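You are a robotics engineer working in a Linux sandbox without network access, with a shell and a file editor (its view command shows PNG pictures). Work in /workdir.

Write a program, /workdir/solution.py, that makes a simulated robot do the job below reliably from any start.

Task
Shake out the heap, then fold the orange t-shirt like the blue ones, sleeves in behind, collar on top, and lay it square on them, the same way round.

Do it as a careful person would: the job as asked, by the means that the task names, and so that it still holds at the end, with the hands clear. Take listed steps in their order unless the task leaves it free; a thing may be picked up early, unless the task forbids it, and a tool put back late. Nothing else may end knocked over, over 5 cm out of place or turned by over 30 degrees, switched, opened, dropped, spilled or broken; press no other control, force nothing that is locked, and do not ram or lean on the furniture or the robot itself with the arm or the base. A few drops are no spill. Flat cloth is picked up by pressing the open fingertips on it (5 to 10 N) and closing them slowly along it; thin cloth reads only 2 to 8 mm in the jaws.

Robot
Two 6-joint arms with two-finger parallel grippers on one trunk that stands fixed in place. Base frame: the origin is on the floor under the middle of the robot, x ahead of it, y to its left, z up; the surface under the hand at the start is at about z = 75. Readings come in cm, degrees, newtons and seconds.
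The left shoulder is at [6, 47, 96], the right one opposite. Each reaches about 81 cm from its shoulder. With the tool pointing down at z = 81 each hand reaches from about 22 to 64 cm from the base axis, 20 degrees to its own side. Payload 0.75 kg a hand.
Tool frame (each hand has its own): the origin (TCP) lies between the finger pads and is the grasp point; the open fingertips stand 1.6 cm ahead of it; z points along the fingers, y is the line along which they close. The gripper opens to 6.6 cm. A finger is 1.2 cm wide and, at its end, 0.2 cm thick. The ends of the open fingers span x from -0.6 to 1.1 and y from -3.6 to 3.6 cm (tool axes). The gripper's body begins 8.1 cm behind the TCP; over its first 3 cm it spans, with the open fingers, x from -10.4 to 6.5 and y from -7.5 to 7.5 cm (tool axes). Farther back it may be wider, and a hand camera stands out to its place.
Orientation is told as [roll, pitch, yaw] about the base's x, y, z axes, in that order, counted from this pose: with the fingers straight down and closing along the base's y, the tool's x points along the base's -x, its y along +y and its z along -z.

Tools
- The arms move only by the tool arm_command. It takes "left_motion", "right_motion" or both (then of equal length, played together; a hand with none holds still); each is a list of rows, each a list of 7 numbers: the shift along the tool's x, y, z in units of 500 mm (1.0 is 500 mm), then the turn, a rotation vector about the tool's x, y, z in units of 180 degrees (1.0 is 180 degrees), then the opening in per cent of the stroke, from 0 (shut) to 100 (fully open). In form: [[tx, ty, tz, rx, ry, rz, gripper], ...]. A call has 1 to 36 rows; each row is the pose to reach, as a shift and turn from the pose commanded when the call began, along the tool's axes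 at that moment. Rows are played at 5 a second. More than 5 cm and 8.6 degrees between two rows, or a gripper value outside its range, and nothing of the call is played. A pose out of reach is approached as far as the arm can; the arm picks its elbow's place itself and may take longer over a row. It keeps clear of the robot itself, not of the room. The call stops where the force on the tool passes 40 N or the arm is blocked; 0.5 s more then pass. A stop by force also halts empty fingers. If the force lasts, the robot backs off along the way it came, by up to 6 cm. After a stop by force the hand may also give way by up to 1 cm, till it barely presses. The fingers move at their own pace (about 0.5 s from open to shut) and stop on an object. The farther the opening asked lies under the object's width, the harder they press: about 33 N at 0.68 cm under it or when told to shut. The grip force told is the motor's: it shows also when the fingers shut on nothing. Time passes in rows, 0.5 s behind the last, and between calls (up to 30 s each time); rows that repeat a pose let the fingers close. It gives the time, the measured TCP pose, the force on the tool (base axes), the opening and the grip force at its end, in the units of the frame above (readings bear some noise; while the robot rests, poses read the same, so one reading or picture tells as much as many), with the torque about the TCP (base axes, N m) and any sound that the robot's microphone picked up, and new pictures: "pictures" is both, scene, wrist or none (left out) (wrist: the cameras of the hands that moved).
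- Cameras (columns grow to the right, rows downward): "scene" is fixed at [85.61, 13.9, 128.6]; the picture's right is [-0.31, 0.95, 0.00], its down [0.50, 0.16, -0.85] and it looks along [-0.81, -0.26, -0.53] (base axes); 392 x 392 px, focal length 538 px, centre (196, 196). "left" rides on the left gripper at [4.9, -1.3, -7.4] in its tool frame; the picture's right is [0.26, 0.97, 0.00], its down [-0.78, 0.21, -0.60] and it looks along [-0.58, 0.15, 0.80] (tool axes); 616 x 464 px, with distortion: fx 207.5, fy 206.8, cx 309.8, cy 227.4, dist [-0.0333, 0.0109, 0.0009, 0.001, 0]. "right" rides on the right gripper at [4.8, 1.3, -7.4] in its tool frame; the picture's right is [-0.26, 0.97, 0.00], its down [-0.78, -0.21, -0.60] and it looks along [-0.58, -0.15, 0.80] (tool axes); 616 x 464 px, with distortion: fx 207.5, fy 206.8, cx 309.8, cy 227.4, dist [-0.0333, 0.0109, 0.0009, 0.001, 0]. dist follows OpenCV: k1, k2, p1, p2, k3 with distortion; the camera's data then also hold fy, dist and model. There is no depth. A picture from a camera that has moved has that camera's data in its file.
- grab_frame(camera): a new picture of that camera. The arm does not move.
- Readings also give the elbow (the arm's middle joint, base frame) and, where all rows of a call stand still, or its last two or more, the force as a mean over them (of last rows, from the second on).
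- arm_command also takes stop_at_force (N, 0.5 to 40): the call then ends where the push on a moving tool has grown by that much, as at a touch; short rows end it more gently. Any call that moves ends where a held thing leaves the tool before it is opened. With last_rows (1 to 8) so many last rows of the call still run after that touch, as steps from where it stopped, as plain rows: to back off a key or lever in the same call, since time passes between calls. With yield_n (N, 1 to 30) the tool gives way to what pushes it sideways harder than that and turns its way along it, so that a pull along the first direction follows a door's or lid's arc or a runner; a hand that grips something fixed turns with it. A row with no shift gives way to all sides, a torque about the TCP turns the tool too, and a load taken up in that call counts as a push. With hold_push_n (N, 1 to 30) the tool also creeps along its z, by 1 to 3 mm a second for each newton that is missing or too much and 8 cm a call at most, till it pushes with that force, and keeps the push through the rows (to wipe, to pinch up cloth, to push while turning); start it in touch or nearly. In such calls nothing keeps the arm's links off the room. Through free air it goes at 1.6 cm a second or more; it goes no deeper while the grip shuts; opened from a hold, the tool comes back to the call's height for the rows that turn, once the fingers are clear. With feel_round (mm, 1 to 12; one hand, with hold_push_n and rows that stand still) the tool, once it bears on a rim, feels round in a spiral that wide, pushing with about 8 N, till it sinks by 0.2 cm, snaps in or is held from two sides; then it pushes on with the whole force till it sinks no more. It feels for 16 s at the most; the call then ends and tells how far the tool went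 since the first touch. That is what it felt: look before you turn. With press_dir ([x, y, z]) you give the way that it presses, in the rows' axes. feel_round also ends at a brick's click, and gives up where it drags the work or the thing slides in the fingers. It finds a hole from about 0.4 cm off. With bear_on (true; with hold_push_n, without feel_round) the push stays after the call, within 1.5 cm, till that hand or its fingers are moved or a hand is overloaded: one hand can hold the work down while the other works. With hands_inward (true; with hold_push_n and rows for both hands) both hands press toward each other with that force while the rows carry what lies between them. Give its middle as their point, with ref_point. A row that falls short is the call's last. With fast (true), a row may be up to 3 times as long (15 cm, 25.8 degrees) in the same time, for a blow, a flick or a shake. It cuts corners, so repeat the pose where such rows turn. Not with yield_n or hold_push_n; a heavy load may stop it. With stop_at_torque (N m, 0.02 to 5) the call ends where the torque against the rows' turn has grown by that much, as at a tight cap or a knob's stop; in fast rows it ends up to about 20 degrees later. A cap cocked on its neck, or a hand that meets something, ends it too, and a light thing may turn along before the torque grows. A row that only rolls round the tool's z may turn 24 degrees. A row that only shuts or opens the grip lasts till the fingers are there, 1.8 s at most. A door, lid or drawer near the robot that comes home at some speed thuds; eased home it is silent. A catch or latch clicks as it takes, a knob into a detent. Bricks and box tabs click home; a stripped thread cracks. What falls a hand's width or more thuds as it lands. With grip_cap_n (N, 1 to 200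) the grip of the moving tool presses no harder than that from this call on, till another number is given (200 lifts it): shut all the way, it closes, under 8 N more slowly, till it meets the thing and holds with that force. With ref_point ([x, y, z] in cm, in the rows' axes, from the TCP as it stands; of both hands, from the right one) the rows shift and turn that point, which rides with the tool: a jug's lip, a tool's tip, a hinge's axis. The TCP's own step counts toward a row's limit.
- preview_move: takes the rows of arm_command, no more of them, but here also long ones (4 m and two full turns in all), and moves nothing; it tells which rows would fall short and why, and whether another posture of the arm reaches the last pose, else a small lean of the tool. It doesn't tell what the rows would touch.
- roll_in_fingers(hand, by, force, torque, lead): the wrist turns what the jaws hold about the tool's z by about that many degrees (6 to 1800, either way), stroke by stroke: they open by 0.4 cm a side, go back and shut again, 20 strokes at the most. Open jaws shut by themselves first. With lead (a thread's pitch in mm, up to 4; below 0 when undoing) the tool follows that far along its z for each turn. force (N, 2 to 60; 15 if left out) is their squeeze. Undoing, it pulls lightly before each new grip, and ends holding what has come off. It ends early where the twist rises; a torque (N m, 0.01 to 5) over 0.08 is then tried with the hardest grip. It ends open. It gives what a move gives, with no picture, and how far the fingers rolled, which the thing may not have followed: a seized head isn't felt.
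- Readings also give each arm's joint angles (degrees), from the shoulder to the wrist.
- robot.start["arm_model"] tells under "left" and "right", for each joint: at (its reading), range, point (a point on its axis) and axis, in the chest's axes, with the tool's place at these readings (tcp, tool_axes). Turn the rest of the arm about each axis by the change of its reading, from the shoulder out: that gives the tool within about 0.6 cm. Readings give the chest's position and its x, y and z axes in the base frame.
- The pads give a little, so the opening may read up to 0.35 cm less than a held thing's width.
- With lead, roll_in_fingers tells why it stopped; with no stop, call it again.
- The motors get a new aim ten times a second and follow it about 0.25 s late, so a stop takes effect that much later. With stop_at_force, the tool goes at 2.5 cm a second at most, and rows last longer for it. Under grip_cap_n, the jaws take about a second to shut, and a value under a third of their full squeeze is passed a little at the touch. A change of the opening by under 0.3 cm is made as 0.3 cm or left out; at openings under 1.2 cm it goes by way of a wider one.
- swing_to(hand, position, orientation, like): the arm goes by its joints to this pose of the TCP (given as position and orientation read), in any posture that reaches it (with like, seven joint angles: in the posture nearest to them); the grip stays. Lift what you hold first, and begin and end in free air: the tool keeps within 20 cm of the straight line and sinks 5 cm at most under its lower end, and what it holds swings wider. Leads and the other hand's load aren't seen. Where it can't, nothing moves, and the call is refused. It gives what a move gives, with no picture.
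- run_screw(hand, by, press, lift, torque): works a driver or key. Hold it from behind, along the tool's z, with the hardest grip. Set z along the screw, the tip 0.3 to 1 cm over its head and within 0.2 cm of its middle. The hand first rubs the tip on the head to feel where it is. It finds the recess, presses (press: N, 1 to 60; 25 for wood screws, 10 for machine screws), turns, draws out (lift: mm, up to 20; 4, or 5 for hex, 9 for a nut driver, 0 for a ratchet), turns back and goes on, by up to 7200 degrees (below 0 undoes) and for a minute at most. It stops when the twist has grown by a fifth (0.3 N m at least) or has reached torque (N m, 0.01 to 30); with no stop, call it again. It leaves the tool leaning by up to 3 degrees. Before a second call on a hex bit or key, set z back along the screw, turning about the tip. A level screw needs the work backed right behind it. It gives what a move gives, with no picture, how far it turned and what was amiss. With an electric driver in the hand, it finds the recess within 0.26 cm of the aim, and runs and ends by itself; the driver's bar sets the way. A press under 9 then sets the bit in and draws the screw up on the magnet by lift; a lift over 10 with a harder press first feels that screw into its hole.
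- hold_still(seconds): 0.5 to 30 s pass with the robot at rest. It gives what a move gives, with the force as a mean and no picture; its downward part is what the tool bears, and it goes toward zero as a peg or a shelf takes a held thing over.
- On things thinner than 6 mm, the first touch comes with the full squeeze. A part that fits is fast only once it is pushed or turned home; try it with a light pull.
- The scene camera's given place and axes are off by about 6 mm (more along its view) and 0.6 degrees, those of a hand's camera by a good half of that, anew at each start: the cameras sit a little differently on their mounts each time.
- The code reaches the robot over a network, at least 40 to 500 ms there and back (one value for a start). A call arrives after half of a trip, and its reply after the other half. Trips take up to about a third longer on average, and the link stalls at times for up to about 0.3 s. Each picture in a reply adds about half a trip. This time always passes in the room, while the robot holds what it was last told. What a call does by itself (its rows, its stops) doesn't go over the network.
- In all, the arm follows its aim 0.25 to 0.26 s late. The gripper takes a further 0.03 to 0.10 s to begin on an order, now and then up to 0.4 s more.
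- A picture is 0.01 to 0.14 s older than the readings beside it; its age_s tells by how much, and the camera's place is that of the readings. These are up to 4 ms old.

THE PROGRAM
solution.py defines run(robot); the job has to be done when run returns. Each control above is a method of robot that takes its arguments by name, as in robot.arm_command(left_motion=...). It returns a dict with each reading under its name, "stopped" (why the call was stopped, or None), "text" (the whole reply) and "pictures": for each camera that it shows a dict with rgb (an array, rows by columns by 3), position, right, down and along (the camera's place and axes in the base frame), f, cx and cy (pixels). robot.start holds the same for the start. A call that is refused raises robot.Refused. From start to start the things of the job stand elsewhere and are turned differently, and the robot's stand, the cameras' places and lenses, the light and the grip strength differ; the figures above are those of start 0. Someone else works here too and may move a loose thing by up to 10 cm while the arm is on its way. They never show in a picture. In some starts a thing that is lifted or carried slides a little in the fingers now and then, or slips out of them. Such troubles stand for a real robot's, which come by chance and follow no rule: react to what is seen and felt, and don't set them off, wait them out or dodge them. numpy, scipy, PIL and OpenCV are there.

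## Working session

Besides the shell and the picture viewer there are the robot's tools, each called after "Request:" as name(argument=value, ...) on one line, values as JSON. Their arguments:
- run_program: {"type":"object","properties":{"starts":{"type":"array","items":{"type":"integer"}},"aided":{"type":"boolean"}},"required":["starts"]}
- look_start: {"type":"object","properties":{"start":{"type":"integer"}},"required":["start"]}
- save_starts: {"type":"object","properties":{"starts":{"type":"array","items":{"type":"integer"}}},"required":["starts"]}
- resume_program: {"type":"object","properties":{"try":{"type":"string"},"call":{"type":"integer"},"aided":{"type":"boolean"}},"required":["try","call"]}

Start 0 reads:
t: 0.0
left_position: [39.15, 14.53, 97.33]
left_orientation: [0.9, 0.9, -0.2]
left_force: [0.1, -0.1, 1.1]
left_torque: [-0.01, -0.03, -0.01]
left_gripper_width: 6.59
left_grip_force: 0.0
left_joint angles: [44.4, 22.8, 0.0, 75.0, 0.0, 83.6, 44.2]
left_elbow: [18.18, 35.01, 121.3]
right_position: [36.34, -20.65, 105.0]
right_orientation: [-0.8, 0.8, 0.2]
right_force: [0.1, 0.8, 0.0]
right_torque: [0.01, 0.0, -0.01]
right_gripper_width: 6.59
right_grip_force: 0.1
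right_joint angles: [41.0, 9.1, 0.0, 80.4, 0.0, 91.7, 40.7]
right_elbow: [13.98, -40.01, 124.69]
chest position: [0.0, 0.01, 96.0]
chest axes: [[1.0, -0.0002, 0.0], [0.0002, 1.0, 0.0], [0.0, 0.0, 1.0]]
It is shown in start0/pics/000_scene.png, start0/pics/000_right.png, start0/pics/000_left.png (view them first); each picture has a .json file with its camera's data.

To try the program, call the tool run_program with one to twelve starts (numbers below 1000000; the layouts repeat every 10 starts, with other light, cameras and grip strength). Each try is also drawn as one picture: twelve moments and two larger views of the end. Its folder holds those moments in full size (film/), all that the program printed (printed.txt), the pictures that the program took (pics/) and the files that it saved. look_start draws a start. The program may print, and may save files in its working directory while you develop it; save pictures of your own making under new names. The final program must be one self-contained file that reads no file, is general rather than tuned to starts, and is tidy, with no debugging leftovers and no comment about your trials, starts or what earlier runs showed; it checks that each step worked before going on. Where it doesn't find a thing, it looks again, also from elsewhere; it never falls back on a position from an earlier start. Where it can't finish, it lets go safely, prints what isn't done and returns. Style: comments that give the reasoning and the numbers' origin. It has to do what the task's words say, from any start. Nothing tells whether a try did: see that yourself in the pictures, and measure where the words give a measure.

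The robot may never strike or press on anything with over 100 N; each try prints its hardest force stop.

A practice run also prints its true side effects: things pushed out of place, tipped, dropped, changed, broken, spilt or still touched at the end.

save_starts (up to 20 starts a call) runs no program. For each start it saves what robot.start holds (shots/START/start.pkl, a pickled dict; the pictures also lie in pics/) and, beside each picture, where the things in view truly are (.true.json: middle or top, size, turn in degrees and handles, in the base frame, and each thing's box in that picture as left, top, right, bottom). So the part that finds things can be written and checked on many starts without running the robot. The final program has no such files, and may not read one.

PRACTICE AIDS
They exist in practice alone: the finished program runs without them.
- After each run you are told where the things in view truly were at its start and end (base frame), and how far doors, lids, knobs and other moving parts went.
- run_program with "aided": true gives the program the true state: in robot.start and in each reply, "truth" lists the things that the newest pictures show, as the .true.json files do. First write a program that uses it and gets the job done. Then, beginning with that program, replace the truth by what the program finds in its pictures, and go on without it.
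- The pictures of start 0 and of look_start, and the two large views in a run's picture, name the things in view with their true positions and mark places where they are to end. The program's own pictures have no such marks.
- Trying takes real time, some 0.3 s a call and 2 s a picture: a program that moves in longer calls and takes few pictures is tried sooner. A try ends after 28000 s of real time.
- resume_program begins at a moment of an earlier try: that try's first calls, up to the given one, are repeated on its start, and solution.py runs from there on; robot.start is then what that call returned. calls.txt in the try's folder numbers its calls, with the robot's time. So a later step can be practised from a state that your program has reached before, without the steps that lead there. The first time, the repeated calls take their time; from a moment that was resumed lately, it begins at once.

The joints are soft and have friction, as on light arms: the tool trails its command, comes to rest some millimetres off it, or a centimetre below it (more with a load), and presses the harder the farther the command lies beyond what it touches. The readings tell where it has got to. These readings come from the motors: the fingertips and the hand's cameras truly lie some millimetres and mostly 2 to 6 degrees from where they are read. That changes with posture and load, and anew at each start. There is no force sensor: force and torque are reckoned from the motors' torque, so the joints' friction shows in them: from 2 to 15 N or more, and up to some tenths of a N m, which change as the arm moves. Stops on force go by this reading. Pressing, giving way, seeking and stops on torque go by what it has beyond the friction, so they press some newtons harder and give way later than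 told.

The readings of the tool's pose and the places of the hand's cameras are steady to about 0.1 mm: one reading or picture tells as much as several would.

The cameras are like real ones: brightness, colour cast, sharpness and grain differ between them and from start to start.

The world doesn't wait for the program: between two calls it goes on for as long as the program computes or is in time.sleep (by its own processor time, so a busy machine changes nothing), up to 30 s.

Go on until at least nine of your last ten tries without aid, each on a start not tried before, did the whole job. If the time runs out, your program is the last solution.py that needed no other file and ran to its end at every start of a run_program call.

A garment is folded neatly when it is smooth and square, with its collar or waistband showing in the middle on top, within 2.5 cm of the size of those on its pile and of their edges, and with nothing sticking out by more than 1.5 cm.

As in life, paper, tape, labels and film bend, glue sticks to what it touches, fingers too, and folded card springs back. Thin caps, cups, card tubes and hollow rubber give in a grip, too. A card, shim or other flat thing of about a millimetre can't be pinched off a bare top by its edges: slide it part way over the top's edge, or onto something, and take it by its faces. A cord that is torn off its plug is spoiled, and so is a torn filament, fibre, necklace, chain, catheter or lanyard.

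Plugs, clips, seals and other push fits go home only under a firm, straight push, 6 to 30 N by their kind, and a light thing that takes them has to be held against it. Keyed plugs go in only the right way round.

```bash
cd /workdir && ls -laR . | head -50 && cat start0/pics/*.json; nproc; free -g; python3 -c "import cv2, numpy, scipy; print(cv2.__version__, numpy.__version__, scipy.__version__)"
```

```text
.:
total 16
drwxr-xr-x  4 agent agent 4096 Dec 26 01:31 .
drwxr-xr-x 22 root  root  4096 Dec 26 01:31 ..
drwxr-xr-x  2 agent agent 4096 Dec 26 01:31 pics
drwxr-xr-x  3 agent agent 4096 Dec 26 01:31 start0

./pics:
total 8
drwxr-xr-x 2 agent agent 4096 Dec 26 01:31 .
drwxr-xr-x 4 agent agent 4096 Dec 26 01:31 ..

./start0:
total 12
drwxr-xr-x 3 agent agent 4096 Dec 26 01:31 .
drwxr-xr-x 4 agent agent 4096 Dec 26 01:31 ..
drwxr-xr-x 2 agent agent 4096 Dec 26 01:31 pics

./start0/pics:
total 928
drwxr-xr-x 2 agent agent   4096 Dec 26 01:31 .
drwxr-xr-x 3 agent agent   4096 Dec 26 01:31 ..
-rw-r--r-- 1 agent agent    273 Jan  1  1970 000_left.json
-rw-r--r-- 1 agent agent 375892 Jan  1  1970 000_left.png
-rw-r--r-- 1 agent agent    275 Jan  1  1970 000_right.json
-rw-r--r-- 1 agent agent 343925 Jan  1  1970 000_right.png
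-rw-r--r-- 1 agent agent    194 Jan  1  1970 000_scene.json
-rw-r--r-- 1 agent agent 205071 Jan  1  1970 000_scene.png
{"position": [34.38, 13.12, 104.73], "right": [-0.2531, 0.9672, 0.0205], "down": [0.7858, 0.1933, 0.5874], "along": [0.5642, 0.1648, -0.8091], "f": 207.5, "cx": 309.8, "cy": 227.4, "fy": 206.8, "dist": [-0.0333, 0.0109, 0.0009, 0.001, 0], "model": "radial", "age_s": 0.028}{"position": [31.59, -19.37, 112.41], "right": [0.2528, 0.9673, -0.0171], "down": [0.7854, -0.1948, 0.5875], "along": [0.5651, -0.1619, -0.809], "f": 207.5, "cx": 309.8, "cy": 227.4, "fy": 206.8, "dist": [-0.0333, 0.0109, 0.0009, 0.001, 0], "model": "radial", "age_s": 0.022}{"position": [85.61, 13.9, 128.6], "right": [-0.3104, 0.9506, 0.0], "down": [0.5009, 0.1635, -0.8499], "along": [-0.8079, -0.2638, -0.5269], "f": 538.5, "cx": 196.0, "cy": 196.0, "age_s": 0.047}2
               total        used        free      shared  buff/cache   available
Mem:               3           0           3           0           0           3
Swap:              0           0           0
4.12.0 2.3.5 1.16.1
```

View /workdir/start0/pics/000_scene.png

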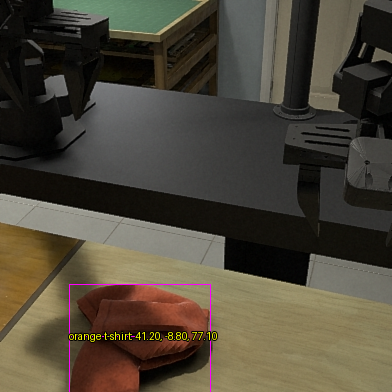

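View /workdir/start0/pics/000_left.png

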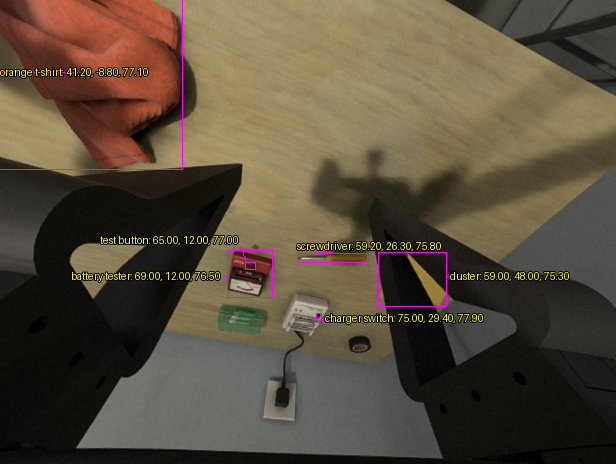

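View /workdir/start0/pics/000_right.png

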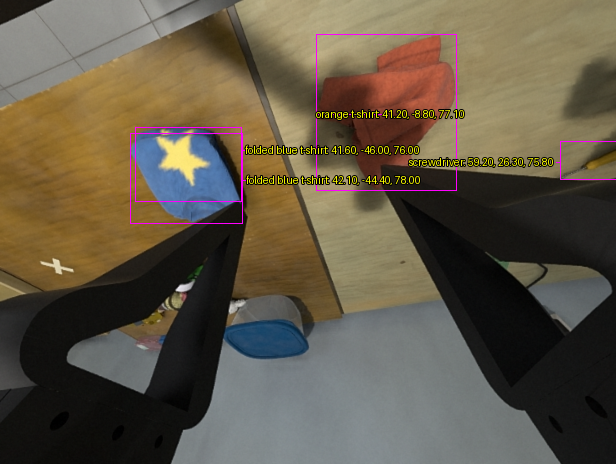

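Request:
save_starts(starts=[0,1,2,3,4,5,6,7,8,9])

```text
shots/0: start.pkl, pics/000_scene.true.json, pics/000_right.true.json, pics/000_left.true.json
shots/1: start.pkl, pics/000_scene.true.json, pics/000_right.true.json, pics/000_left.true.json
shots/2: start.pkl, pics/000_scene.true.json, pics/000_right.true.json, pics/000_left.true.json
shots/3: start.pkl, pics/000_scene.true.json, pics/000_right.true.json, pics/000_left.true.json
shots/4: start.pkl, pics/000_scene.true.json, pics/000_right.true.json, pics/000_left.true.json
shots/5: start.pkl, pics/000_scene.true.json, pics/000_right.true.json, pics/000_left.true.json
shots/6: start.pkl, pics/000_scene.true.json, pics/000_right.true.json, pics/000_left.true.json
shots/7: start.pkl, pics/000_scene.true.json, pics/000_right.true.json, pics/000_left.true.json
shots/8: start.pkl, pics/000_scene.true.json, pics/000_right.true.json, pics/000_left.true.json
shots/9: start.pkl, pics/000_scene.true.json, pics/000_right.true.json, pics/000_left.true.json
```

Request:
look_start(start=1)

```text
t: 0.0
left_position: [27.19, 9.97, 107.02]
left_orientation: [1.1, 0.7, -0.2]
left_force: [0.3, 0.3, -0.1]
left_torque: [-0.02, -0.02, 0.01]
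left_gripper_width: 6.6
left_grip_force: 0.0
left_joint angles: [60.2, 14.6, 0.0, 68.8, 0.1, 97.9, 60.0]
left_elbow: [12.59, 35.4, 123.49]
right_position: [34.9, -22.98, 105.83]
right_orientation: [-0.8, 0.8, 0.2]
right_force: [-0.2, -1.0, 0.0]
right_torque: [0.02, 0.0, -0.02]
right_gripper_width: 6.6
right_grip_force: 0.0
right_joint angles: [39.7, 3.9, 0.0, 85.6, -0.1, 91.7, 39.5]
right_elbow: [12.09, -41.89, 125.51]
chest position: [0.0, -0.0, 96.0]
chest axes: [[1.0, 0.0, 0.0], [0.0, 1.0, 0.0], [0.0, 0.0, 1.0]]
pictures: runs/002_start1/pics/000_scene.png, runs/002_start1/pics/000_right.png, runs/002_start1/pics/000_left.png
```

```bash
cd /workdir && ls shots/0/pics runs/002_start1/* && cat shots/0/pics/*true.json && python3 -c "
import pickle
s=pickle.load(open('shots/0/start.pkl','rb'))
for k,v in s.items():
    if k=='pictures':
        for c,p in v.items(): print(c,{a:(b if a!='rgb' else b.shape) for a,b in p.items()})
    else: print(k,repr(v))
"
python3 - <<'E'
import cv2, numpy as np
for part in (0,1):
    rows=[]
    for s in range(part*5,part*5+5):
        ims=[cv2.imread(f'/workdir/shots/{s}/pics/000_{c}.png') for c in ('scene','right','left')]
        ims=[cv2.resize(i,(int(i.shape[1]*380/i.shape[0]),380)) for i in ims]
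        rows.append(np.hstack(ims))
    cv2.imwrite(f'/workdir/pics/sheet{part}.png',np.vstack(rows))
E
```

```text
runs/002_start1/pics:
000_left.json
000_left.png
000_right.json
000_right.png
000_scene.json
000_scene.png

shots/0/pics:
000_left.json
000_left.png
000_left.true.json
000_right.json
000_right.png
000_right.true.json
000_scene.json
000_scene.png
000_scene.true.json
{"time_s": 0.0, "things": [{"name": "orange t-shirt", "centre": [41.2, -8.8, 77.1], "corners": [[53.7, -12.0, 75.4], [40.9, -0.6, 77.7], [33.1, -2.1, 76.0], [37.7, -19.8, 76.4]], "top_z": 81.2, "own_corners": [[38.5, -18.5, 75.2], [42.6, -15.2, 77.1], [52.8, -12.7, 75.3], [34.2, -1.7, 75.1]], "lies_open": 0.27, "neck": [50.3, -8.3, 75.8], "box": [-27, -24, 182, 169]}, {"name": "screwdriver", "centre": [59.2, 26.3, 75.8], "size": [13.4, 1.9, 1.6], "yaw": -70.0, "tilt": 0, "foot_top_z": [75.0, 76.6], "box": [297, 253, 367, 262]}, {"name": "test button", "centre": [65.0, 12.0, 77.0], "moves": "slides", "axis": [0.0, 0.0, -1.0], "now": -0.0, "shut_open": [0.0, 0.3], "box": [245, 262, 255, 269]}, {"name": "folded blue t-shirt", "centre": [42.1, -44.4, 78.0], "size": [16.3, 17.8, 2.0], "yaw": -102.0, "tilt": 0, "foot_top_z": [77.0, 79.0]}, {"name": "battery tester", "centre": [69.0, 12.0, 76.5], "size": [7.4, 10.5, 3.1], "yaw": -90.0, "tilt": 0, "foot_top_z": [75.0, 78.1], "box": [227, 250, 272, 297]}, {"name": "folded blue t-shirt", "centre": [41.6, -46.0, 76.0], "size": [16.3, 17.8, 2.0], "yaw": -105.0, "tilt": 0, "foot_top_z": [74.8, 77.2]}, {"name": "charger switch", "centre": [75.0, 29.4, 77.9], "moves": "slides", "axis": [0.0, -1.0, 0.0], "now": 0.0, "shut_open": [0.0, 1.4], "box": [316, 313, 321, 318]}, {"name": "duster", "centre": [59.0, 48.0, 75.3], "corners": [[67.6, 41.5, 75.1], [65.4, 56.3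, 75.1], [50.4, 54.5, 75.1], [52.8, 39.6, 75.1]], "top_z": 76.5, "own_corners": [[50.4, 54.5, 75.1], [50.4, 53.9, 75.3], [50.8, 54.0, 75.4], [51.2, 54.3, 75.6]], "lies_open": 0.27, "box": [378, 252, 446, 306]}]}{"time_s": 0.0, "things": [{"name": "orange t-shirt", "centre": [41.2, -8.8, 77.1], "corners": [[53.7, -12.0, 75.4], [40.9, -0.6, 77.7], [33.1, -2.1, 76.0], [37.7, -19.8, 76.4]], "top_z": 81.2, "own_corners": [[38.5, -18.5, 75.2], [42.6, -15.2, 77.1], [52.8, -12.7, 75.3], [34.2, -1.7, 75.1]], "lies_open": 0.27, "neck": [50.3, -8.3, 75.8], "box": [316, 34, 456, 190]}, {"name": "screwdriver", "centre": [59.2, 26.3, 75.8], "size": [13.4, 1.9, 1.6], "yaw": -70.0, "tilt": 0, "foot_top_z": [75.0, 76.6], "box": [560, 141, 635, 179]}, {"name": "test button", "centre": [65.0, 12.0, 77.0], "moves": "slides", "axis": [0.0, 0.0, -1.0], "now": -0.0, "shut_open": [0.0, 0.3]}, {"name": "folded blue t-shirt", "centre": [42.1, -44.4, 78.0], "size": [16.3, 17.8, 2.0], "yaw": -102.0, "tilt": 0, "foot_top_z": [77.0, 79.0], "box": [130, 133, 242, 223]}, {"name": "battery tester", "centre": [69.0, 12.0, 76.5], "size": [7.4, 10.5, 3.1], "yaw": -90.0, "tilt": 0, "foot_top_z": [75.0, 78.1]}, {"name": "folded blue t-shirt", "centre": [41.6, -46.0, 76.0], "size": [16.3, 17.8, 2.0], "yaw": -105.0, "tilt": 0, "foot_top_z": [74.8, 77.2], "box": [135, 127, 241, 201]}, {"name": "charger switch", "centre": [75.0, 29.4, 77.9], "moves": "slides", "axis": [0.0, -1.0, 0.0], "now": 0.0, "shut_open": [0.0, 1.4]}, {"name": "duster", "centre": [59.0, 48.0, 75.3], "corners": [[67.6, 41.5, 75.1], [65.4, 56.3, 75.1], [50.4, 54.5, 75.1], [52.8, 39.6, 75.1]], "top_z": 76.5, "own_corners": [[50.4, 54.5, 75.1], [50.4, 53.9, 75.3], [50.8, 54.0, 75.4], [51.2, 54.3, 75.6]], "lies_open": 0.27}]}{"time_s": 0.0, "things":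 [{"name": "orange t-shirt", "centre": [41.2, -8.8, 77.1], "corners": [[53.7, -12.0, 75.4], [40.9, -0.6, 77.7], [33.1, -2.1, 76.0], [37.7, -19.8, 76.4]], "top_z": 81.2, "own_corners": [[38.5, -18.5, 75.2], [42.6, -15.2, 77.1], [52.8, -12.7, 75.3], [34.2, -1.7, 75.1]], "lies_open": 0.27, "neck": [50.3, -8.3, 75.8], "box": [69, 284, 210, 392]}, {"name": "screwdriver", "centre": [59.2, 26.3, 75.8], "size": [13.4, 1.9, 1.6], "yaw": -70.0, "tilt": 0, "foot_top_z": [75.0, 76.6]}, {"name": "test button", "centre": [65.0, 12.0, 77.0], "moves": "slides", "axis": [0.0, 0.0, -1.0], "now": -0.0, "shut_open": [0.0, 0.3]}, {"name": "folded blue t-shirt", "centre": [42.1, -44.4, 78.0], "size": [16.3, 17.8, 2.0], "yaw": -102.0, "tilt": 0, "foot_top_z": [77.0, 79.0]}, {"name": "battery tester", "centre": [69.0, 12.0, 76.5], "size": [7.4, 10.5, 3.1], "yaw": -90.0, "tilt": 0, "foot_top_z": [75.0, 78.1]}, {"name": "folded blue t-shirt", "centre": [41.6, -46.0, 76.0], "size": [16.3, 17.8, 2.0], "yaw": -105.0, "tilt": 0, "foot_top_z": [74.8, 77.2]}, {"name": "charger switch", "centre": [75.0, 29.4, 77.9], "moves": "slides", "axis": [0.0, -1.0, 0.0], "now": 0.0, "shut_open": [0.0, 1.4]}, {"name": "duster", "centre": [59.0, 48.0, 75.3], "corners": [[67.6, 41.5, 75.1], [65.4, 56.3, 75.1], [50.4, 54.5, 75.1], [52.8, 39.6, 75.1]], "top_z": 76.5, "own_corners": [[50.4, 54.5, 75.1], [50.4, 53.9, 75.3], [50.8, 54.0, 75.4], [51.2, 54.3, 75.6]], "lies_open": 0.27}]}stopped None
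text 't: 0.0\nleft_position: [39.15, 14.53, 97.33]\nleft_orientation: [0.9, 0.9, -0.2]\nleft_force: [0.1, -0.1, 1.1]\nleft_torque: [-0.01, -0.03, -0.01]\nleft_gripper_width: 6.59\nleft_grip_force: 0.0\nleft_joint angles: [44.4, 22.8, 0.0, 75.0, 0.0, 83.6, 44.2]\nleft_elbow: [18.18, 35.01, 121.3]\nright_position: [36.34, -20.65, 105.0]\nright_orientation: [-0.8, 0.8, 0.2]\nright_force: [0.1, 0.8, 0.0]\nright_torque: [0.01, 0.0, -0.01]\nright_gripper_width: 6.59\nright_grip_force: 0.1\nright_joint angles: [41.0, 9.1, 0.0, 80.4, 0.0, 91.7, 40.7]\nright_elbow: [13.98, -40.01, 124.69]\nchest position: [0.0, 0.01, 96.0]\nchest axes: [[1.0, -0.0002, 0.0], [0.0002, 1.0, 0.0], [0.0, 0.0, 1.0]]'
t 0.0
left_position [39.15, 14.53, 97.33]
left_orientation [0.9, 0.9, -0.2]
left_force [0.1, -0.1, 1.1]
left_torque [-0.01, -0.03, -0.01]
left_gripper_width 6.59
left_grip_force 0.0
left_joint angles [44.4, 22.8, 0.0, 75.0, 0.0, 83.6, 44.2]
left_elbow [18.18, 35.01, 121.3]
right_position [36.34, -20.65, 105.0]
right_orientation [-0.8, 0.8, 0.2]
right_force [0.1, 0.8, 0.0]
right_torque [0.01, 0.0, -0.01]
right_gripper_width 6.59
right_grip_force 0.1
right_joint angles [41.0, 9.1, 0.0, 80.4, 0.0, 91.7, 40.7]
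right_elbow [13.98, -40.01, 124.69]
chest position [0.0, 0.01, 96.0]
chest axes [[1.0, -0.0002, 0.0], [0.0002, 1.0, 0.0], [0.0, 0.0, 1.0]]
scene {'position': array([ 85.61,  13.9 , 128.6 ]), 'right': array([-0.3104,  0.9506,  0.    ]), 'down': array([ 0.5009,  0.1635, -0.8499]), 'along': array([-0.8079, -0.2638, -0.5269]), 'f': 538.5, 'cx': 196.0, 'cy': 196.0, 'age_s': 0.047, 'rgb': (392, 392, 3)}
right {'position': array([ 31.59, -19.37, 112.41]), 'right': array([ 0.2528,  0.9673, -0.0171]), 'down': array([ 0.7854, -0.1948,  0.5875]), 'along': array([ 0.5651, -0.1619, -0.809 ]), 'f': 207.5, 'cx': 309.8, 'cy': 227.4, 'fy': 206.8, 'dist': array([-0.0333,  0.0109,  0.0009,  0.001 ,  0.    ]), 'model': 'radial', 'age_s': 0.022, 'rgb': (464, 616, 3)}
left {'position': array([ 34.38,  13.12, 104.73]), 'right': array([-0.2531,  0.9672,  0.0205]), 'down': array([0.7858, 0.1933, 0.5874]), 'along': array([ 0.5642,  0.1648, -0.8091]), 'f': 207.5, 'cx': 309.8, 'cy': 227.4, 'fy': 206.8, 'dist': array([-0.0333,  0.0109,  0.0009,  0.001 ,  0.    ]), 'model': 'radial', 'age_s': 0.028, 'rgb': (464, 616, 3)}
arm_model {'left': {'at': [44.42, 22.82, 0.0, 74.96, 0.0, 83.57, 44.22], 'range': [[-175.0, 175.0], [-104.0, 70.0], [0.0, 0.0], [2.0, 178.0], [-175.0, 175.0], [-105.0, 126.0], [-175.0, 175.0]], 'point': [[6.0, 47.0, -4.8], [6.0, 47.0, 0.0], [6.0, 47.0, 0.0], [18.23, 35.02, 25.34], [32.38, 21.15, 22.64], [39.46, 14.21, 21.28], [39.28, 14.39, 10.81]], 'axis': [[0.0, 0.0, -1.0], [0.6999, 0.7143, 0.0], [0.0, 0.0, 0.0], [0.6999, 0.7143, 0.0], [-0.7077, 0.6934, 0.1354], [0.6999, 0.7143, 0.0], [0.0168, -0.0165, 0.9997]], 'slides': [False, False, False, False, False, False, False], 'tcp': [39.13, 14.54, 1.31], 'tool_axes': [[-0.9999, 0.0024, 0.016], [0.0027, 0.9999, 0.0164], [-0.016, 0.0165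, -0.9997]]}, 'right': {'at': [40.98, 9.07, 0.0, 80.44, -0.01, 91.69, 40.75], 'range': [[-175.0, 175.0], [-104.0, 70.0], [0.0, 0.0], [2.0, 178.0], [-175.0, 175.0], [-105.0, 126.0], [-175.0, 175.0]], 'point': [[6.0, -47.0, -4.81], [6.0, -47.0, 0.0], [6.0, -47.0, 0.0], [14.01, -40.04, 28.69], [29.11, -26.93, 28.86], [36.65, -20.37, 28.95], [36.49, -20.51, 18.47]], 'axis': [[0.0, 0.0, 1.0], [-0.6558, 0.7549, 0.0], [0.0, 0.0, 0.0], [-0.6558, 0.7549, 0.0], [0.7549, 0.6558, 0.0087], [-0.6558, 0.7549, -0.0002], [-0.0155, -0.0138, -0.9998]], 'slides': [False, False, False, False, False, False, False], 'tcp': [36.35, -20.65, 8.98], 'tool_axes': [[-0.9999, -0.0032, 0.0148], [-0.0034, 0.9999, -0.0138], [-0.0147, -0.0138, -0.9998]]}}
```

View /workdir/pics/sheet0.png

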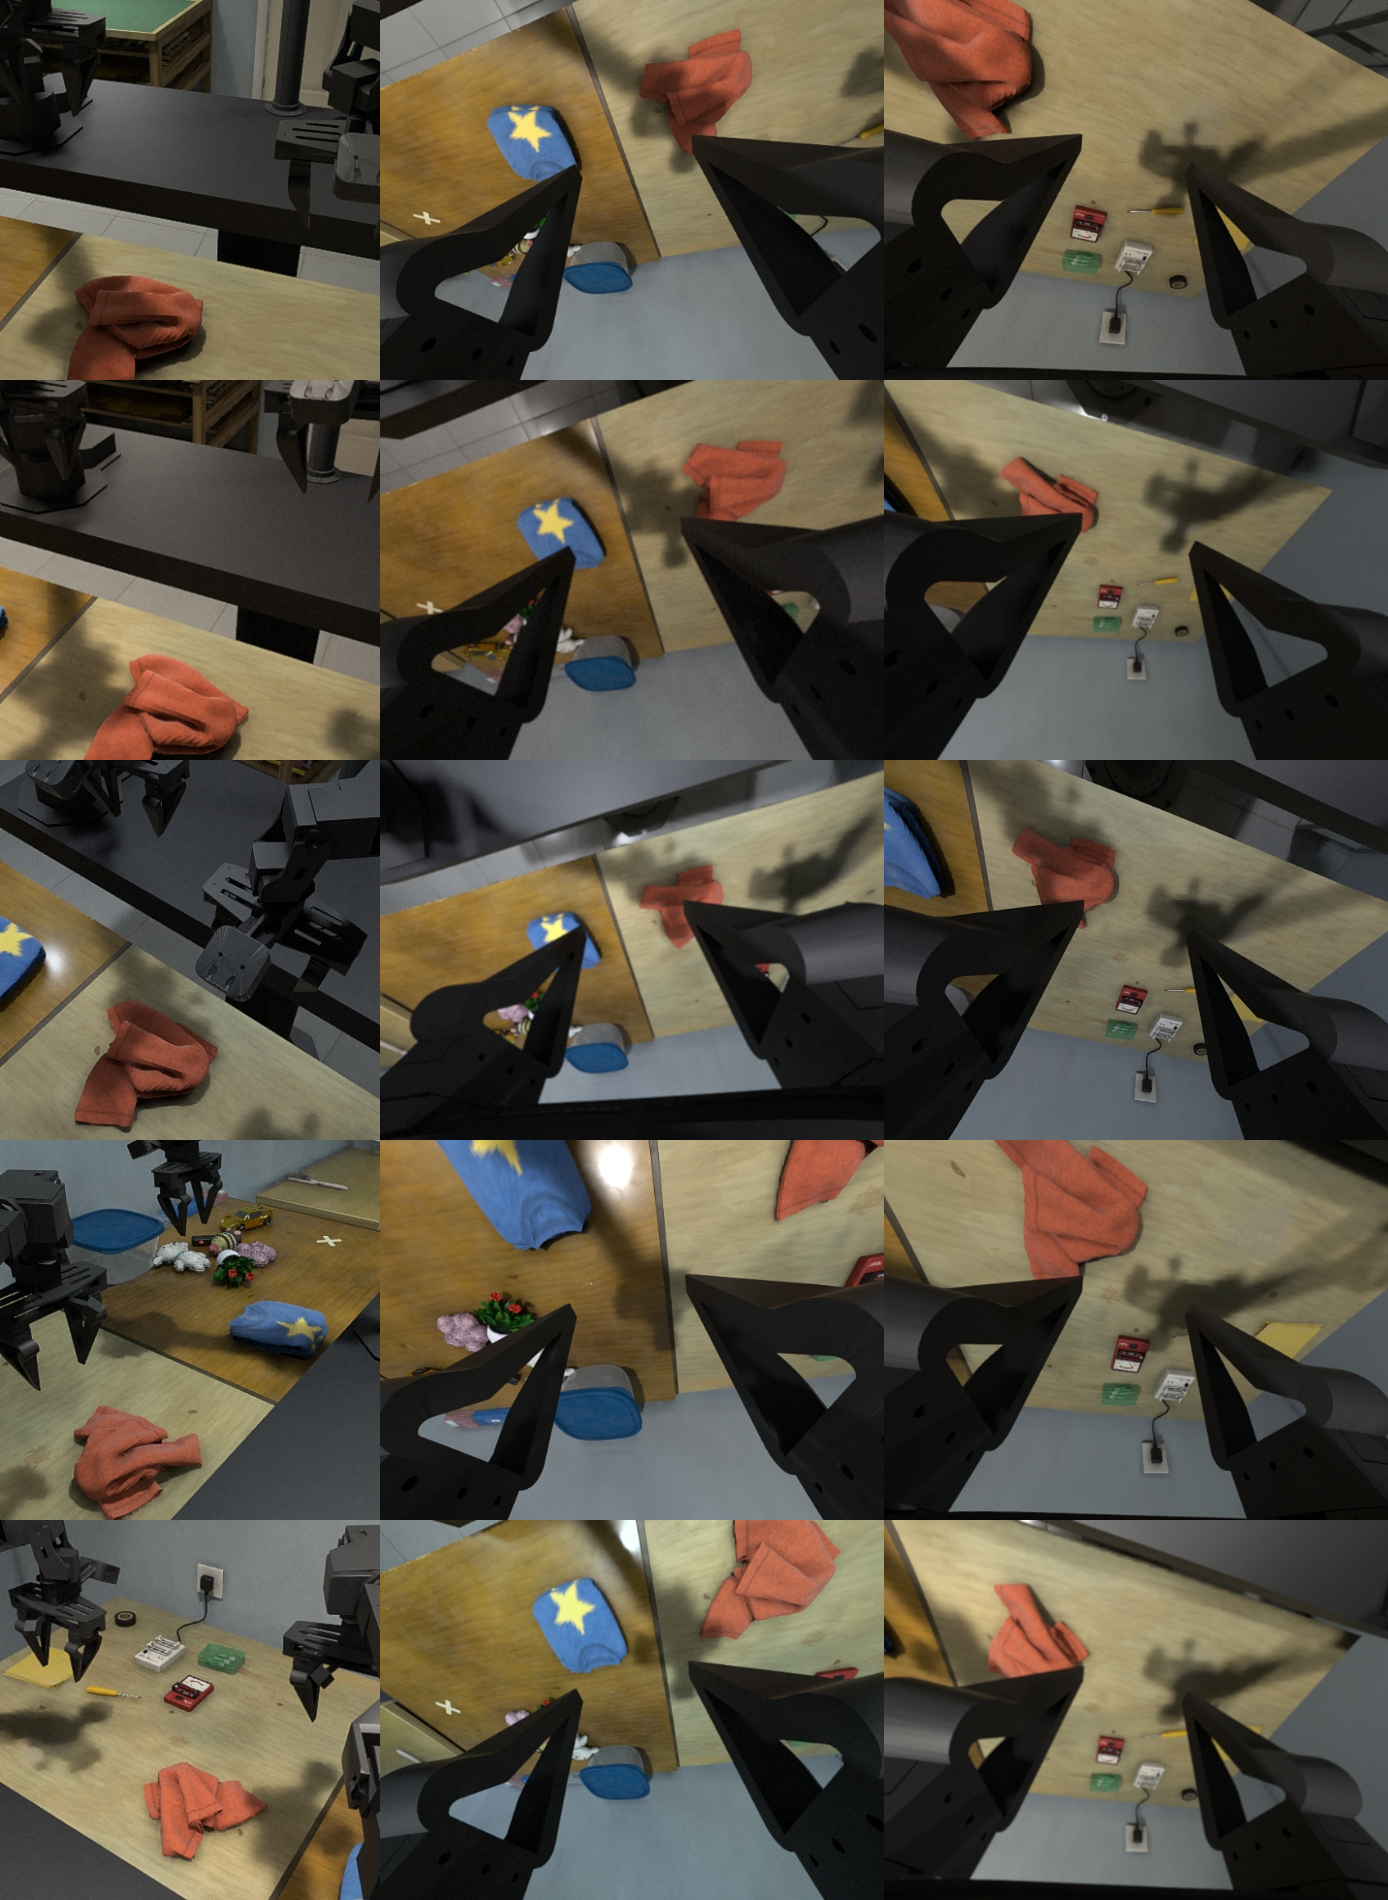

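View /workdir/pics/sheet1.png

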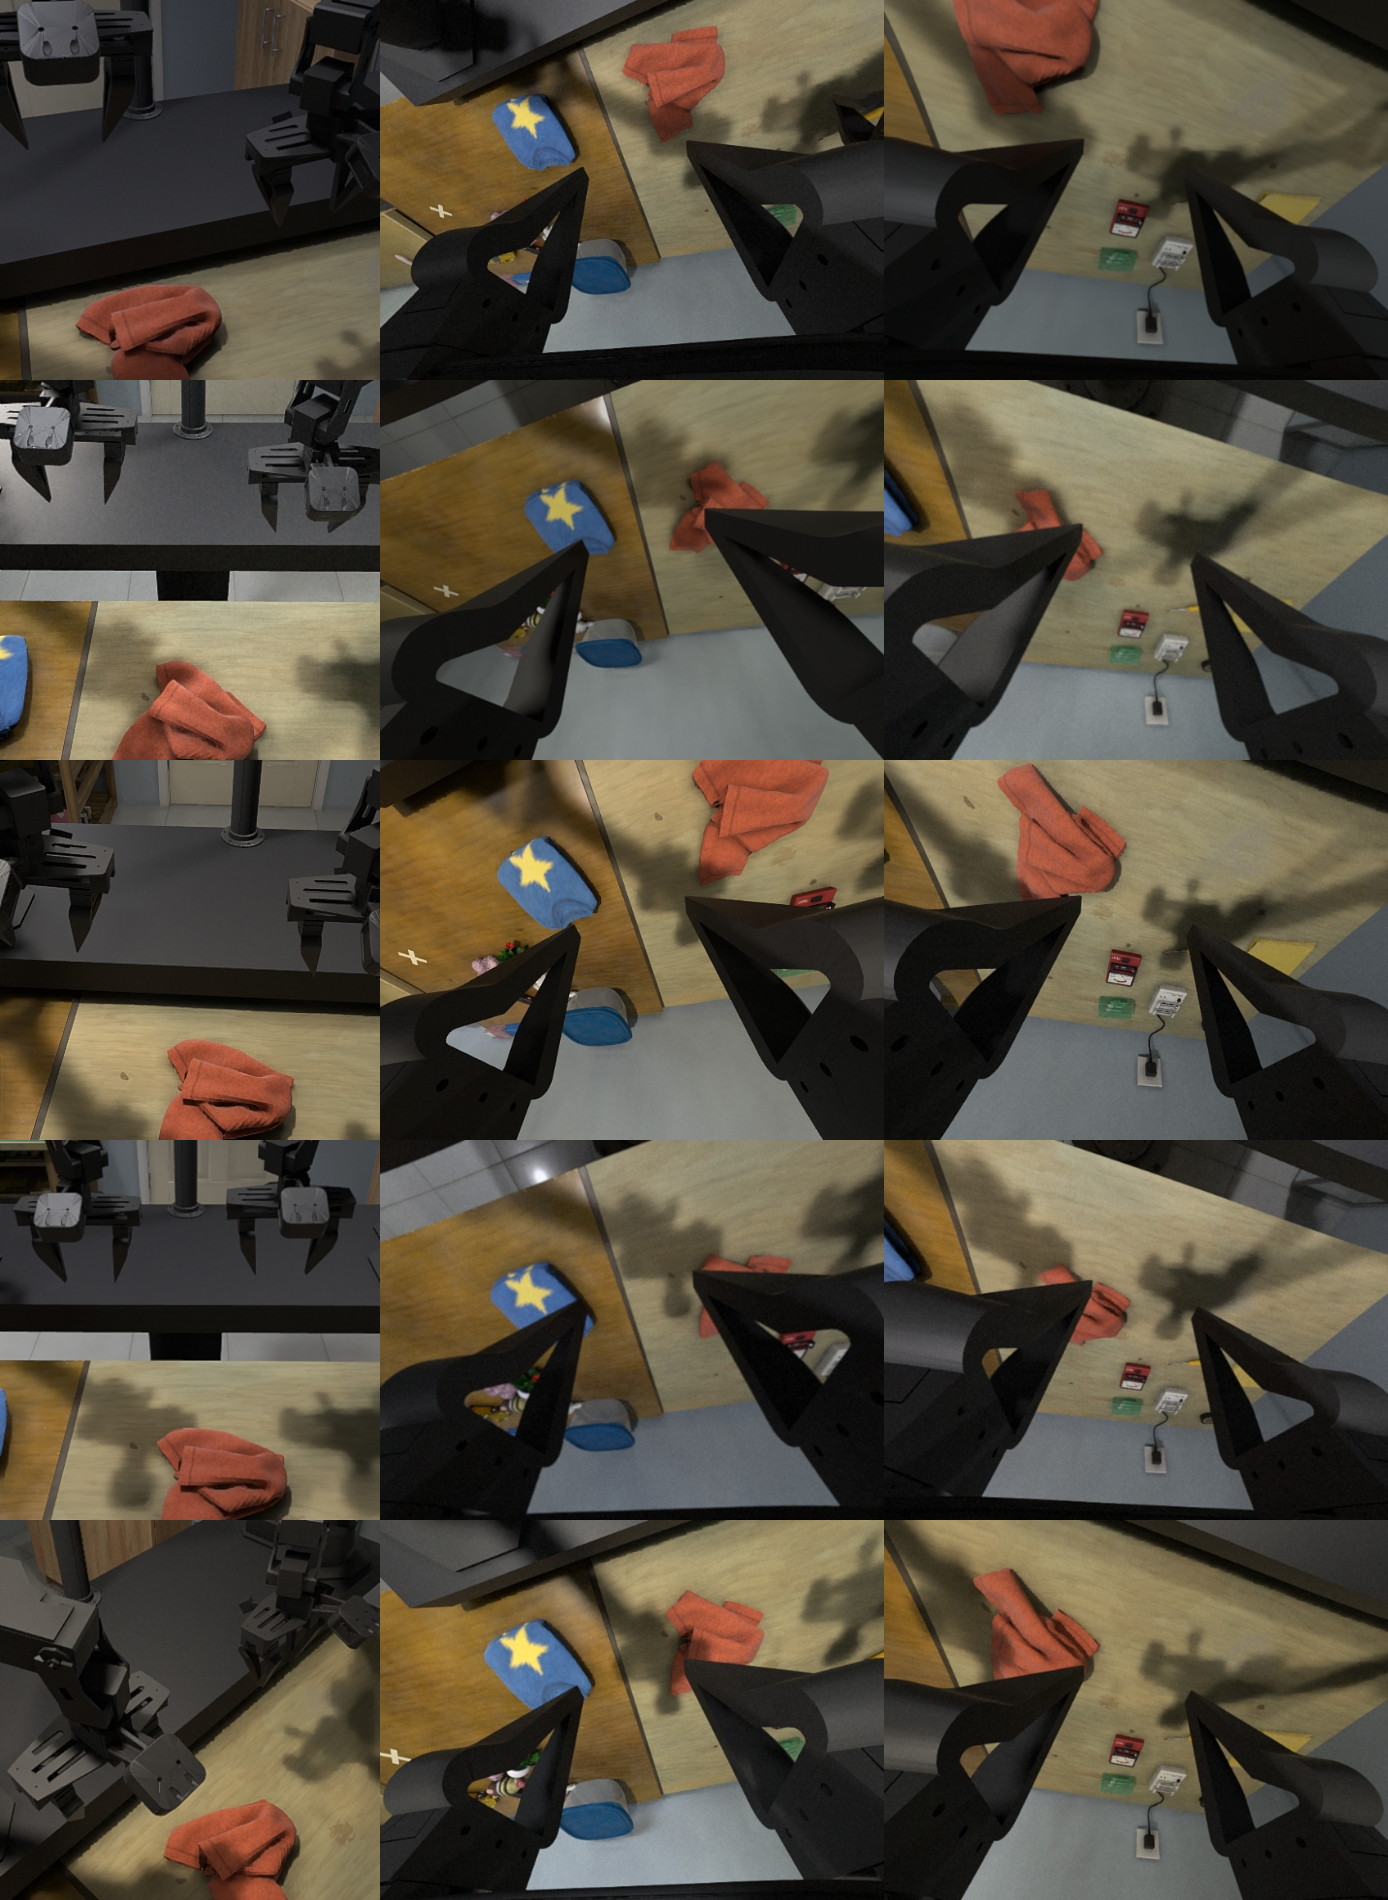

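```bash
cd /workdir && python3 - <<'E'
import json,pickle
for s in range(10):
    t=json.load(open(f'shots/{s}/pics/000_right.true.json'))
    st=pickle.load(open(f'shots/{s}/start.pkl','rb'))
    print('---',s, st['left_position'],st['right_position'],st['chest position'], st['arm_model']['left']['point'][1], st['arm_model']['right']['point'][1])
    for c,p in st['pictures'].items(): print('   ',c,p['position'],p['f'],p['rgb'].shape)
    for th in t['things']:
        th.pop('box',None)
        if 'shirt' in th['name']: print(th)
        else: print('      ',th['name'],th['centre'])
E
```

```text
--- 0 [39.15, 14.53, 97.33] [36.34, -20.65, 105.0] [0.0, 0.01, 96.0] [6.0, 47.0, 0.0] [6.0, -47.0, 0.0]
    scene [ 85.61  13.9  128.6 ] 538.5 (392, 392, 3)
    right [ 31.59 -19.37 112.41] 207.5 (464, 616, 3)
    left [ 34.38  13.12 104.73] 207.5 (464, 616, 3)
{'name': 'orange t-shirt', 'centre': [41.2, -8.8, 77.1], 'corners': [[53.7, -12.0, 75.4], [40.9, -0.6, 77.7], [33.1, -2.1, 76.0], [37.7, -19.8, 76.4]], 'top_z': 81.2, 'own_corners': [[38.5, -18.5, 75.2], [42.6, -15.2, 77.1], [52.8, -12.7, 75.3], [34.2, -1.7, 75.1]], 'lies_open': 0.27, 'neck': [50.3, -8.3, 75.8]}
       screwdriver [59.2, 26.3, 75.8]
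       test button [65.0, 12.0, 77.0]
{'name': 'folded blue t-shirt', 'centre': [42.1, -44.4, 78.0], 'size': [16.3, 17.8, 2.0], 'yaw': -102.0, 'tilt': 0, 'foot_top_z': [77.0, 79.0]}
       battery tester [69.0, 12.0, 76.5]
{'name': 'folded blue t-shirt', 'centre': [41.6, -46.0, 76.0], 'size': [16.3, 17.8, 2.0], 'yaw': -105.0, 'tilt': 0, 'foot_top_z': [74.8, 77.2]}
       charger switch [75.0, 29.4, 77.9]
       duster [59.0, 48.0, 75.3]
--- 1 [27.19, 9.97, 107.02] [34.9, -22.98, 105.83] [0.0, -0.0, 96.0] [6.0, 47.0, 0.0] [6.0, -47.0, 0.0]
    scene [ 79.23  16.98 133.3 ] 538.5 (392, 392, 3)
    right [ 30.25 -21.62 113.25] 207.5 (464, 616, 3)
    left [ 22.4    8.51 114.39] 207.5 (464, 616, 3)
{'name': 'orange t-shirt', 'centre': [41.1, -3.7, 77.1], 'corners': [[52.3, -10.2, 75.4], [43.1, 4.3, 77.7], [35.2, 5.0, 76.0], [34.7, -13.3, 76.4]], 'top_z': 81.2, 'own_corners': [[35.8, -12.2, 75.2], [40.7, -10.2, 77.1], [51.2, -10.7, 75.3], [36.5, 5.1, 75.1]], 'lies_open': 0.27, 'neck': [50.1, -5.7, 75.8]}
{'name': 'folded blue t-shirt', 'centre': [42.7, -41.7, 78.0], 'size': [16.3, 17.8, 2.0], 'yaw': -88.0, 'tilt': 0, 'foot_top_z': [77.0, 79.0]}
{'name': 'folded blue t-shirt', 'centre': [42.5, -42.6, 76.0], 'size': [16.3, 17.8, 2.0], 'yaw': -91.0, 'tilt': 0, 'foot_top_z': [74.8, 77.2]}
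--- 2 [32.59, 13.9, 102.36] [27.21, -9.83, 107.8] [-0.01, 0.01, 95.98] [6.0, 47.0, 0.0] [6.0, -47.0, 0.0]
    scene [ 62.57  26.6  147.3 ] 538.5 (392, 392, 3)
    right [ 22.39  -8.47 115.15] 207.5 (464, 616, 3)
    left [ 27.78  12.53 109.75] 207.5 (464, 616, 3)
{'name': 'orange t-shirt', 'centre': [39.3, 1.2, 77.1], 'corners': [[51.9, -1.6, 75.3], [38.7, 9.4, 77.7], [31.0, 7.6, 76.0], [36.2, -9.9, 76.4]], 'top_z': 81.2, 'own_corners': [[36.9, -8.6, 75.2], [40.9, -5.2, 77.1], [51.1, -2.4, 75.3], [32.1, 8.1, 75.1]], 'lies_open': 0.27, 'neck': [48.4, 2.0, 75.8]}
{'name': 'folded blue t-shirt', 'centre': [42.5, -31.9, 78.0], 'size': [16.3, 17.8, 2.0], 'yaw': -89.0, 'tilt': 0, 'foot_top_z': [77.0, 79.0]}
{'name': 'folded blue t-shirt', 'centre': [42.2, -32.8, 76.0], 'size': [16.3, 17.8, 2.0], 'yaw': -91.0, 'tilt': 0, 'foot_top_z': [74.8, 77.2]}
       test button [65.0, 22.0, 77.0]
       screwdriver [59.2, 36.3, 75.8]
--- 3 [34.68, 6.05, 97.21] [43.77, -32.03, 100.9] [-0.01, -0.0, 95.99] [6.0, 47.0, 0.0] [6.0, -47.0, 0.0]
    scene [ -6.55  37.17 132.98] 538.5 (392, 392, 3)
    right [ 39.15 -30.76 108.38] 207.5 (464, 616, 3)
    left [ 29.91   4.6  104.61] 207.5 (464, 616, 3)
{'name': 'orange t-shirt', 'centre': [33.4, -1.8, 77.1], 'corners': [[44.7, -8.2, 75.4], [35.3, 6.2, 77.7], [27.4, 6.8, 76.0], [27.2, -11.5, 76.4]], 'top_z': 81.2, 'own_corners': [[28.3, -10.4, 75.2], [33.1, -8.3, 77.1], [43.6, -8.6, 75.3], [28.6, 6.9, 75.1]], 'lies_open': 0.27, 'neck': [42.4, -3.7, 75.8]}
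{'name': 'folded blue t-shirt', 'centre': [32.2, -45.6, 78.0], 'size': [16.3, 17.8, 2.0], 'yaw': -82.0, 'tilt': 0, 'foot_top_z': [77.0, 79.0]}
       test button [55.0, 12.0, 77.0]
{'name': 'folded blue t-shirt', 'centre': [32.2, -46.1, 76.0], 'size': [16.3, 17.8, 2.0], 'yaw': -85.0, 'tilt': 0, 'foot_top_z': [74.8, 77.2]}
       battery tester [59.0, 12.0, 76.5]
       screwdriver [49.2, 26.3, 75.8]
       artificial plant [53.3, -61.6, 78.1]
       charger switch [65.0, 29.4, 77.9]
       tub lid [80.8, -49.4, 85.4]
       rechargeable battery [72.9, 13.4, 75.9]
       battery charger [68.0, 27.0, 76.9]
       green box lid [74.7, 13.0, 77.8]
--- 4 [28.47, 5.1, 103.76] [35.6, -33.75, 107.11] [0.01, -0.0, 96.0] [6.0, 47.0, 0.0] [6.0, -47.0, 0.0]
    scene [-11.69 -43.53 144.53] 503.5 (392, 392, 3)
    right [ 30.89 -32.36 114.55] 207.5 (464, 616, 3)
    left [ 23.73   3.69 111.18] 207.5 (464, 616, 3)
{'name': 'orange t-shirt', 'centre': [37.1, -12.4, 77.1], 'corners': [[42.4, -6.1, 77.7], [35.6, -2.0, 76.0], [27.2, -18.2, 76.4], [44.3, -23.1, 75.4]], 'top_z': 81.2, 'own_corners': [[28.7, -17.7, 75.2], [33.9, -18.1, 77.1], [43.2, -23.1, 75.3], [36.8, -2.4, 75.1]], 'lies_open': 0.27, 'neck': [44.3, -18.1, 75.8]}
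{'name': 'folded blue t-shirt', 'centre': [37.6, -47.3, 78.0], 'size': [16.3, 17.8, 2.0], 'yaw': -85.0, 'tilt': 0, 'foot_top_z': [77.0, 79.0]}
{'name': 'folded blue t-shirt', 'centre': [37.6, -48.0, 76.0], 'size': [16.3, 17.8, 2.0], 'yaw': -88.0, 'tilt': 0, 'foot_top_z': [74.8, 77.2]}
       test button [60.0, 7.0, 77.0]
       screwdriver [54.2, 21.3, 75.8]
--- 5 [34.82, 5.77, 97.24] [31.01, -17.02, 108.61] [-0.0, -0.02, 96.0] [6.0, 47.0, 0.0] [6.0, -47.0, 0.0]
    scene [ 73.94 -20.31 131.87] 538.5 (392, 392, 3)
    right [ 26.18 -15.57 116.03] 207.5 (464, 616, 3)
    left [ 30.09   4.4  104.66] 207.5 (464, 616, 3)
{'name': 'orange t-shirt', 'centre': [30.0, -9.9, 77.1], 'corners': [[41.8, -15.3, 75.4], [31.2, -1.8, 77.7], [23.3, -1.9, 76.0], [24.7, -20.1, 76.4]], 'top_z': 81.2, 'own_corners': [[25.6, -18.9, 75.2], [30.3, -16.4, 77.1], [40.8, -15.8, 75.3], [24.5, -1.6, 75.1]], 'lies_open': 0.26, 'neck': [39.1, -11.0, 75.8]}
       test button [55.0, 12.0, 77.0]
       battery tester [59.0, 12.0, 76.5]
       screwdriver [49.2, 26.3, 75.8]
{'name': 'folded blue t-shirt', 'centre': [31.0, -44.5, 78.0], 'size': [16.3, 17.8, 2.0], 'yaw': -94.0, 'tilt': 0, 'foot_top_z': [77.0, 79.0]}
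{'name': 'folded blue t-shirt', 'centre': [30.7, -45.8, 76.0], 'size': [16.3, 17.8, 2.0], 'yaw': -97.0, 'tilt': 0, 'foot_top_z': [74.8, 77.2]}
       charger switch [65.0, 29.4, 77.9]
       rechargeable battery [73.0, 13.4, 75.9]
       battery charger [68.0, 27.0, 76.9]
       green box lid [74.7, 13.0, 77.8]
--- 6 [32.5, 13.86, 100.63] [32.31, -14.31, 105.35] [-0.01, -0.0, 96.02] [6.0, 47.0, 0.0] [6.0, -47.0, 0.0]
    scene [ 81.32   0.49 141.41] 523.6 (392, 392, 3)
    right [ 27.49 -13.02 112.78] 207.5 (464, 616, 3)
    left [ 27.72  12.51 108.05] 207.5 (464, 616, 3)
{'name': 'orange t-shirt', 'centre': [47.7, 0.0, 77.1], 'corners': [[53.4, 6.0, 77.7], [46.9, 10.5, 76.0], [37.5, -5.2, 76.4], [54.3, -11.1, 75.4]], 'top_z': 81.2, 'own_corners': [[38.9, -4.8, 75.2], [44.2, -5.5, 77.1], [53.1, -11.0, 75.3], [48.0, 10.0, 75.1]], 'lies_open': 0.27, 'neck': [54.6, -6.1, 75.8]}
{'name': 'folded blue t-shirt', 'centre': [41.9, -31.6, 78.0], 'size': [16.3, 17.8, 2.0], 'yaw': -86.0, 'tilt': 0, 'foot_top_z': [77.0, 79.0]}
{'name': 'folded blue t-shirt', 'centre': [41.9, -32.4, 76.0], 'size': [16.3, 17.8, 2.0], 'yaw': -89.0, 'tilt': 0, 'foot_top_z': [74.8, 77.2]}
       test button [65.0, 22.0, 77.0]
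       screwdriver [59.2, 36.3, 75.8]
       battery tester [69.0, 22.0, 76.5]
--- 7 [33.83, 10.09, 99.98] [35.77, -21.58, 104.85] [-0.0, -0.0, 96.0] [6.0, 47.0, 0.0] [6.0, -47.0, 0.0]
    scene [ 73.15  -3.79 139.12] 536.6 (392, 392, 3)
    right [ 30.97 -20.22 112.26] 207.5 (464, 616, 3)
    left [ 29.05   8.74 107.37] 207.5 (464, 616, 3)
{'name': 'orange t-shirt', 'centre': [36.0, -2.5, 77.1], 'corners': [[46.0, -10.6, 75.4], [39.2, 5.1, 77.7], [31.5, 7.0, 76.0], [28.3, -11.0, 76.4]], 'top_z': 81.2, 'own_corners': [[29.5, -10.1, 75.2], [34.6, -8.8, 77.1], [44.9, -10.9, 75.3], [32.7, 6.9, 75.1]], 'lies_open': 0.26, 'neck': [44.5, -5.8, 75.8]}
       test button [55.0, 12.0, 77.0]
{'name': 'folded blue t-shirt', 'centre': [37.8, -41.3, 78.0], 'size': [16.3, 17.8, 2.0], 'yaw': -79.0, 'tilt': 0, 'foot_top_z': [77.0, 79.0]}
       screwdriver [49.2, 26.3, 75.8]
       battery tester [59.0, 12.0, 76.5]
{'name': 'folded blue t-shirt', 'centre': [37.8, -41.6, 76.0], 'size': [16.3, 17.8, 2.0], 'yaw': -82.0, 'tilt': 0, 'foot_top_z': [74.8, 77.2]}
       charger switch [65.0, 29.4, 77.9]
--- 8 [32.57, 13.83, 100.61] [32.95, -12.71, 99.55] [0.01, 0.02, 96.01] [6.0, 47.0, 0.0] [6.0, -47.0, 0.0]
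    scene [ 89.49   2.05 134.52] 516.8 (392, 392, 3)
    right [ 28.09 -11.35 106.96] 207.5 (464, 616, 3)
    left [ 27.79  12.45 108.03] 207.5 (464, 616, 3)
{'name': 'orange t-shirt', 'centre': [49.6, 5.9, 77.1], 'corners': [[60.3, -1.4, 75.3], [52.2, 13.7, 77.7], [44.4, 15.0, 76.0], [42.6, -3.2, 76.4]], 'top_z': 81.2, 'own_corners': [[43.7, -2.2, 75.2], [48.7, -0.6, 77.1], [59.2, -1.8, 75.3], [45.6, 15.0, 75.1]], 'lies_open': 0.26, 'neck': [58.4, 3.2, 75.8]}
{'name': 'folded blue t-shirt', 'centre': [42.2, -33.2, 78.0], 'size': [16.3, 17.8, 2.0], 'yaw': -83.0, 'tilt': 0, 'foot_top_z': [77.0, 79.0]}
{'name': 'folded blue t-shirt', 'centre': [42.2, -33.7, 76.0], 'size': [16.3, 17.8, 2.0], 'yaw': -86.0, 'tilt': 0, 'foot_top_z': [74.8, 77.2]}
       test button [65.0, 22.0, 77.0]
       screwdriver [59.2, 36.3, 75.8]
       battery tester [69.0, 22.0, 76.5]
--- 9 [28.76, -1.46, 97.13] [28.92, -33.8, 102.05] [0.01, -0.02, 96.0] [6.0, 47.0, 0.0] [6.0, -47.0, 0.0]
    scene [ 54.26 -48.95 144.71] 538.5 (392, 392, 3)
    right [ 24.07 -32.5  109.46] 207.5 (464, 616, 3)
    left [ 24.01  -2.86 104.49] 207.5 (464, 616, 3)
{'name': 'orange t-shirt', 'centre': [36.6, -18.4, 77.1], 'corners': [[40.4, -11.2, 77.7], [32.9, -8.6, 76.0], [28.1, -26.2, 76.4], [45.8, -27.5, 75.4]], 'top_z': 81.2, 'own_corners': [[29.4, -25.4, 75.2], [34.6, -24.7, 77.1], [44.7, -27.7, 75.3], [34.2, -8.8, 75.1]], 'lies_open': 0.27, 'neck': [44.7, -22.6, 75.8]}
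{'name': 'folded blue t-shirt', 'centre': [32.3, -52.3, 78.0], 'size': [16.3, 17.8, 2.0], 'yaw': -81.0, 'tilt': 0, 'foot_top_z': [77.0, 79.0]}
{'name': 'folded blue t-shirt', 'centre': [32.3, -52.7, 76.0], 'size': [16.3, 17.8, 2.0], 'yaw': -84.0, 'tilt': 0, 'foot_top_z': [74.8, 77.2]}
       test button [55.0, 2.0, 77.0]
       screwdriver [49.2, 16.3, 75.8]
       battery tester [59.0, 2.0, 76.5]
```

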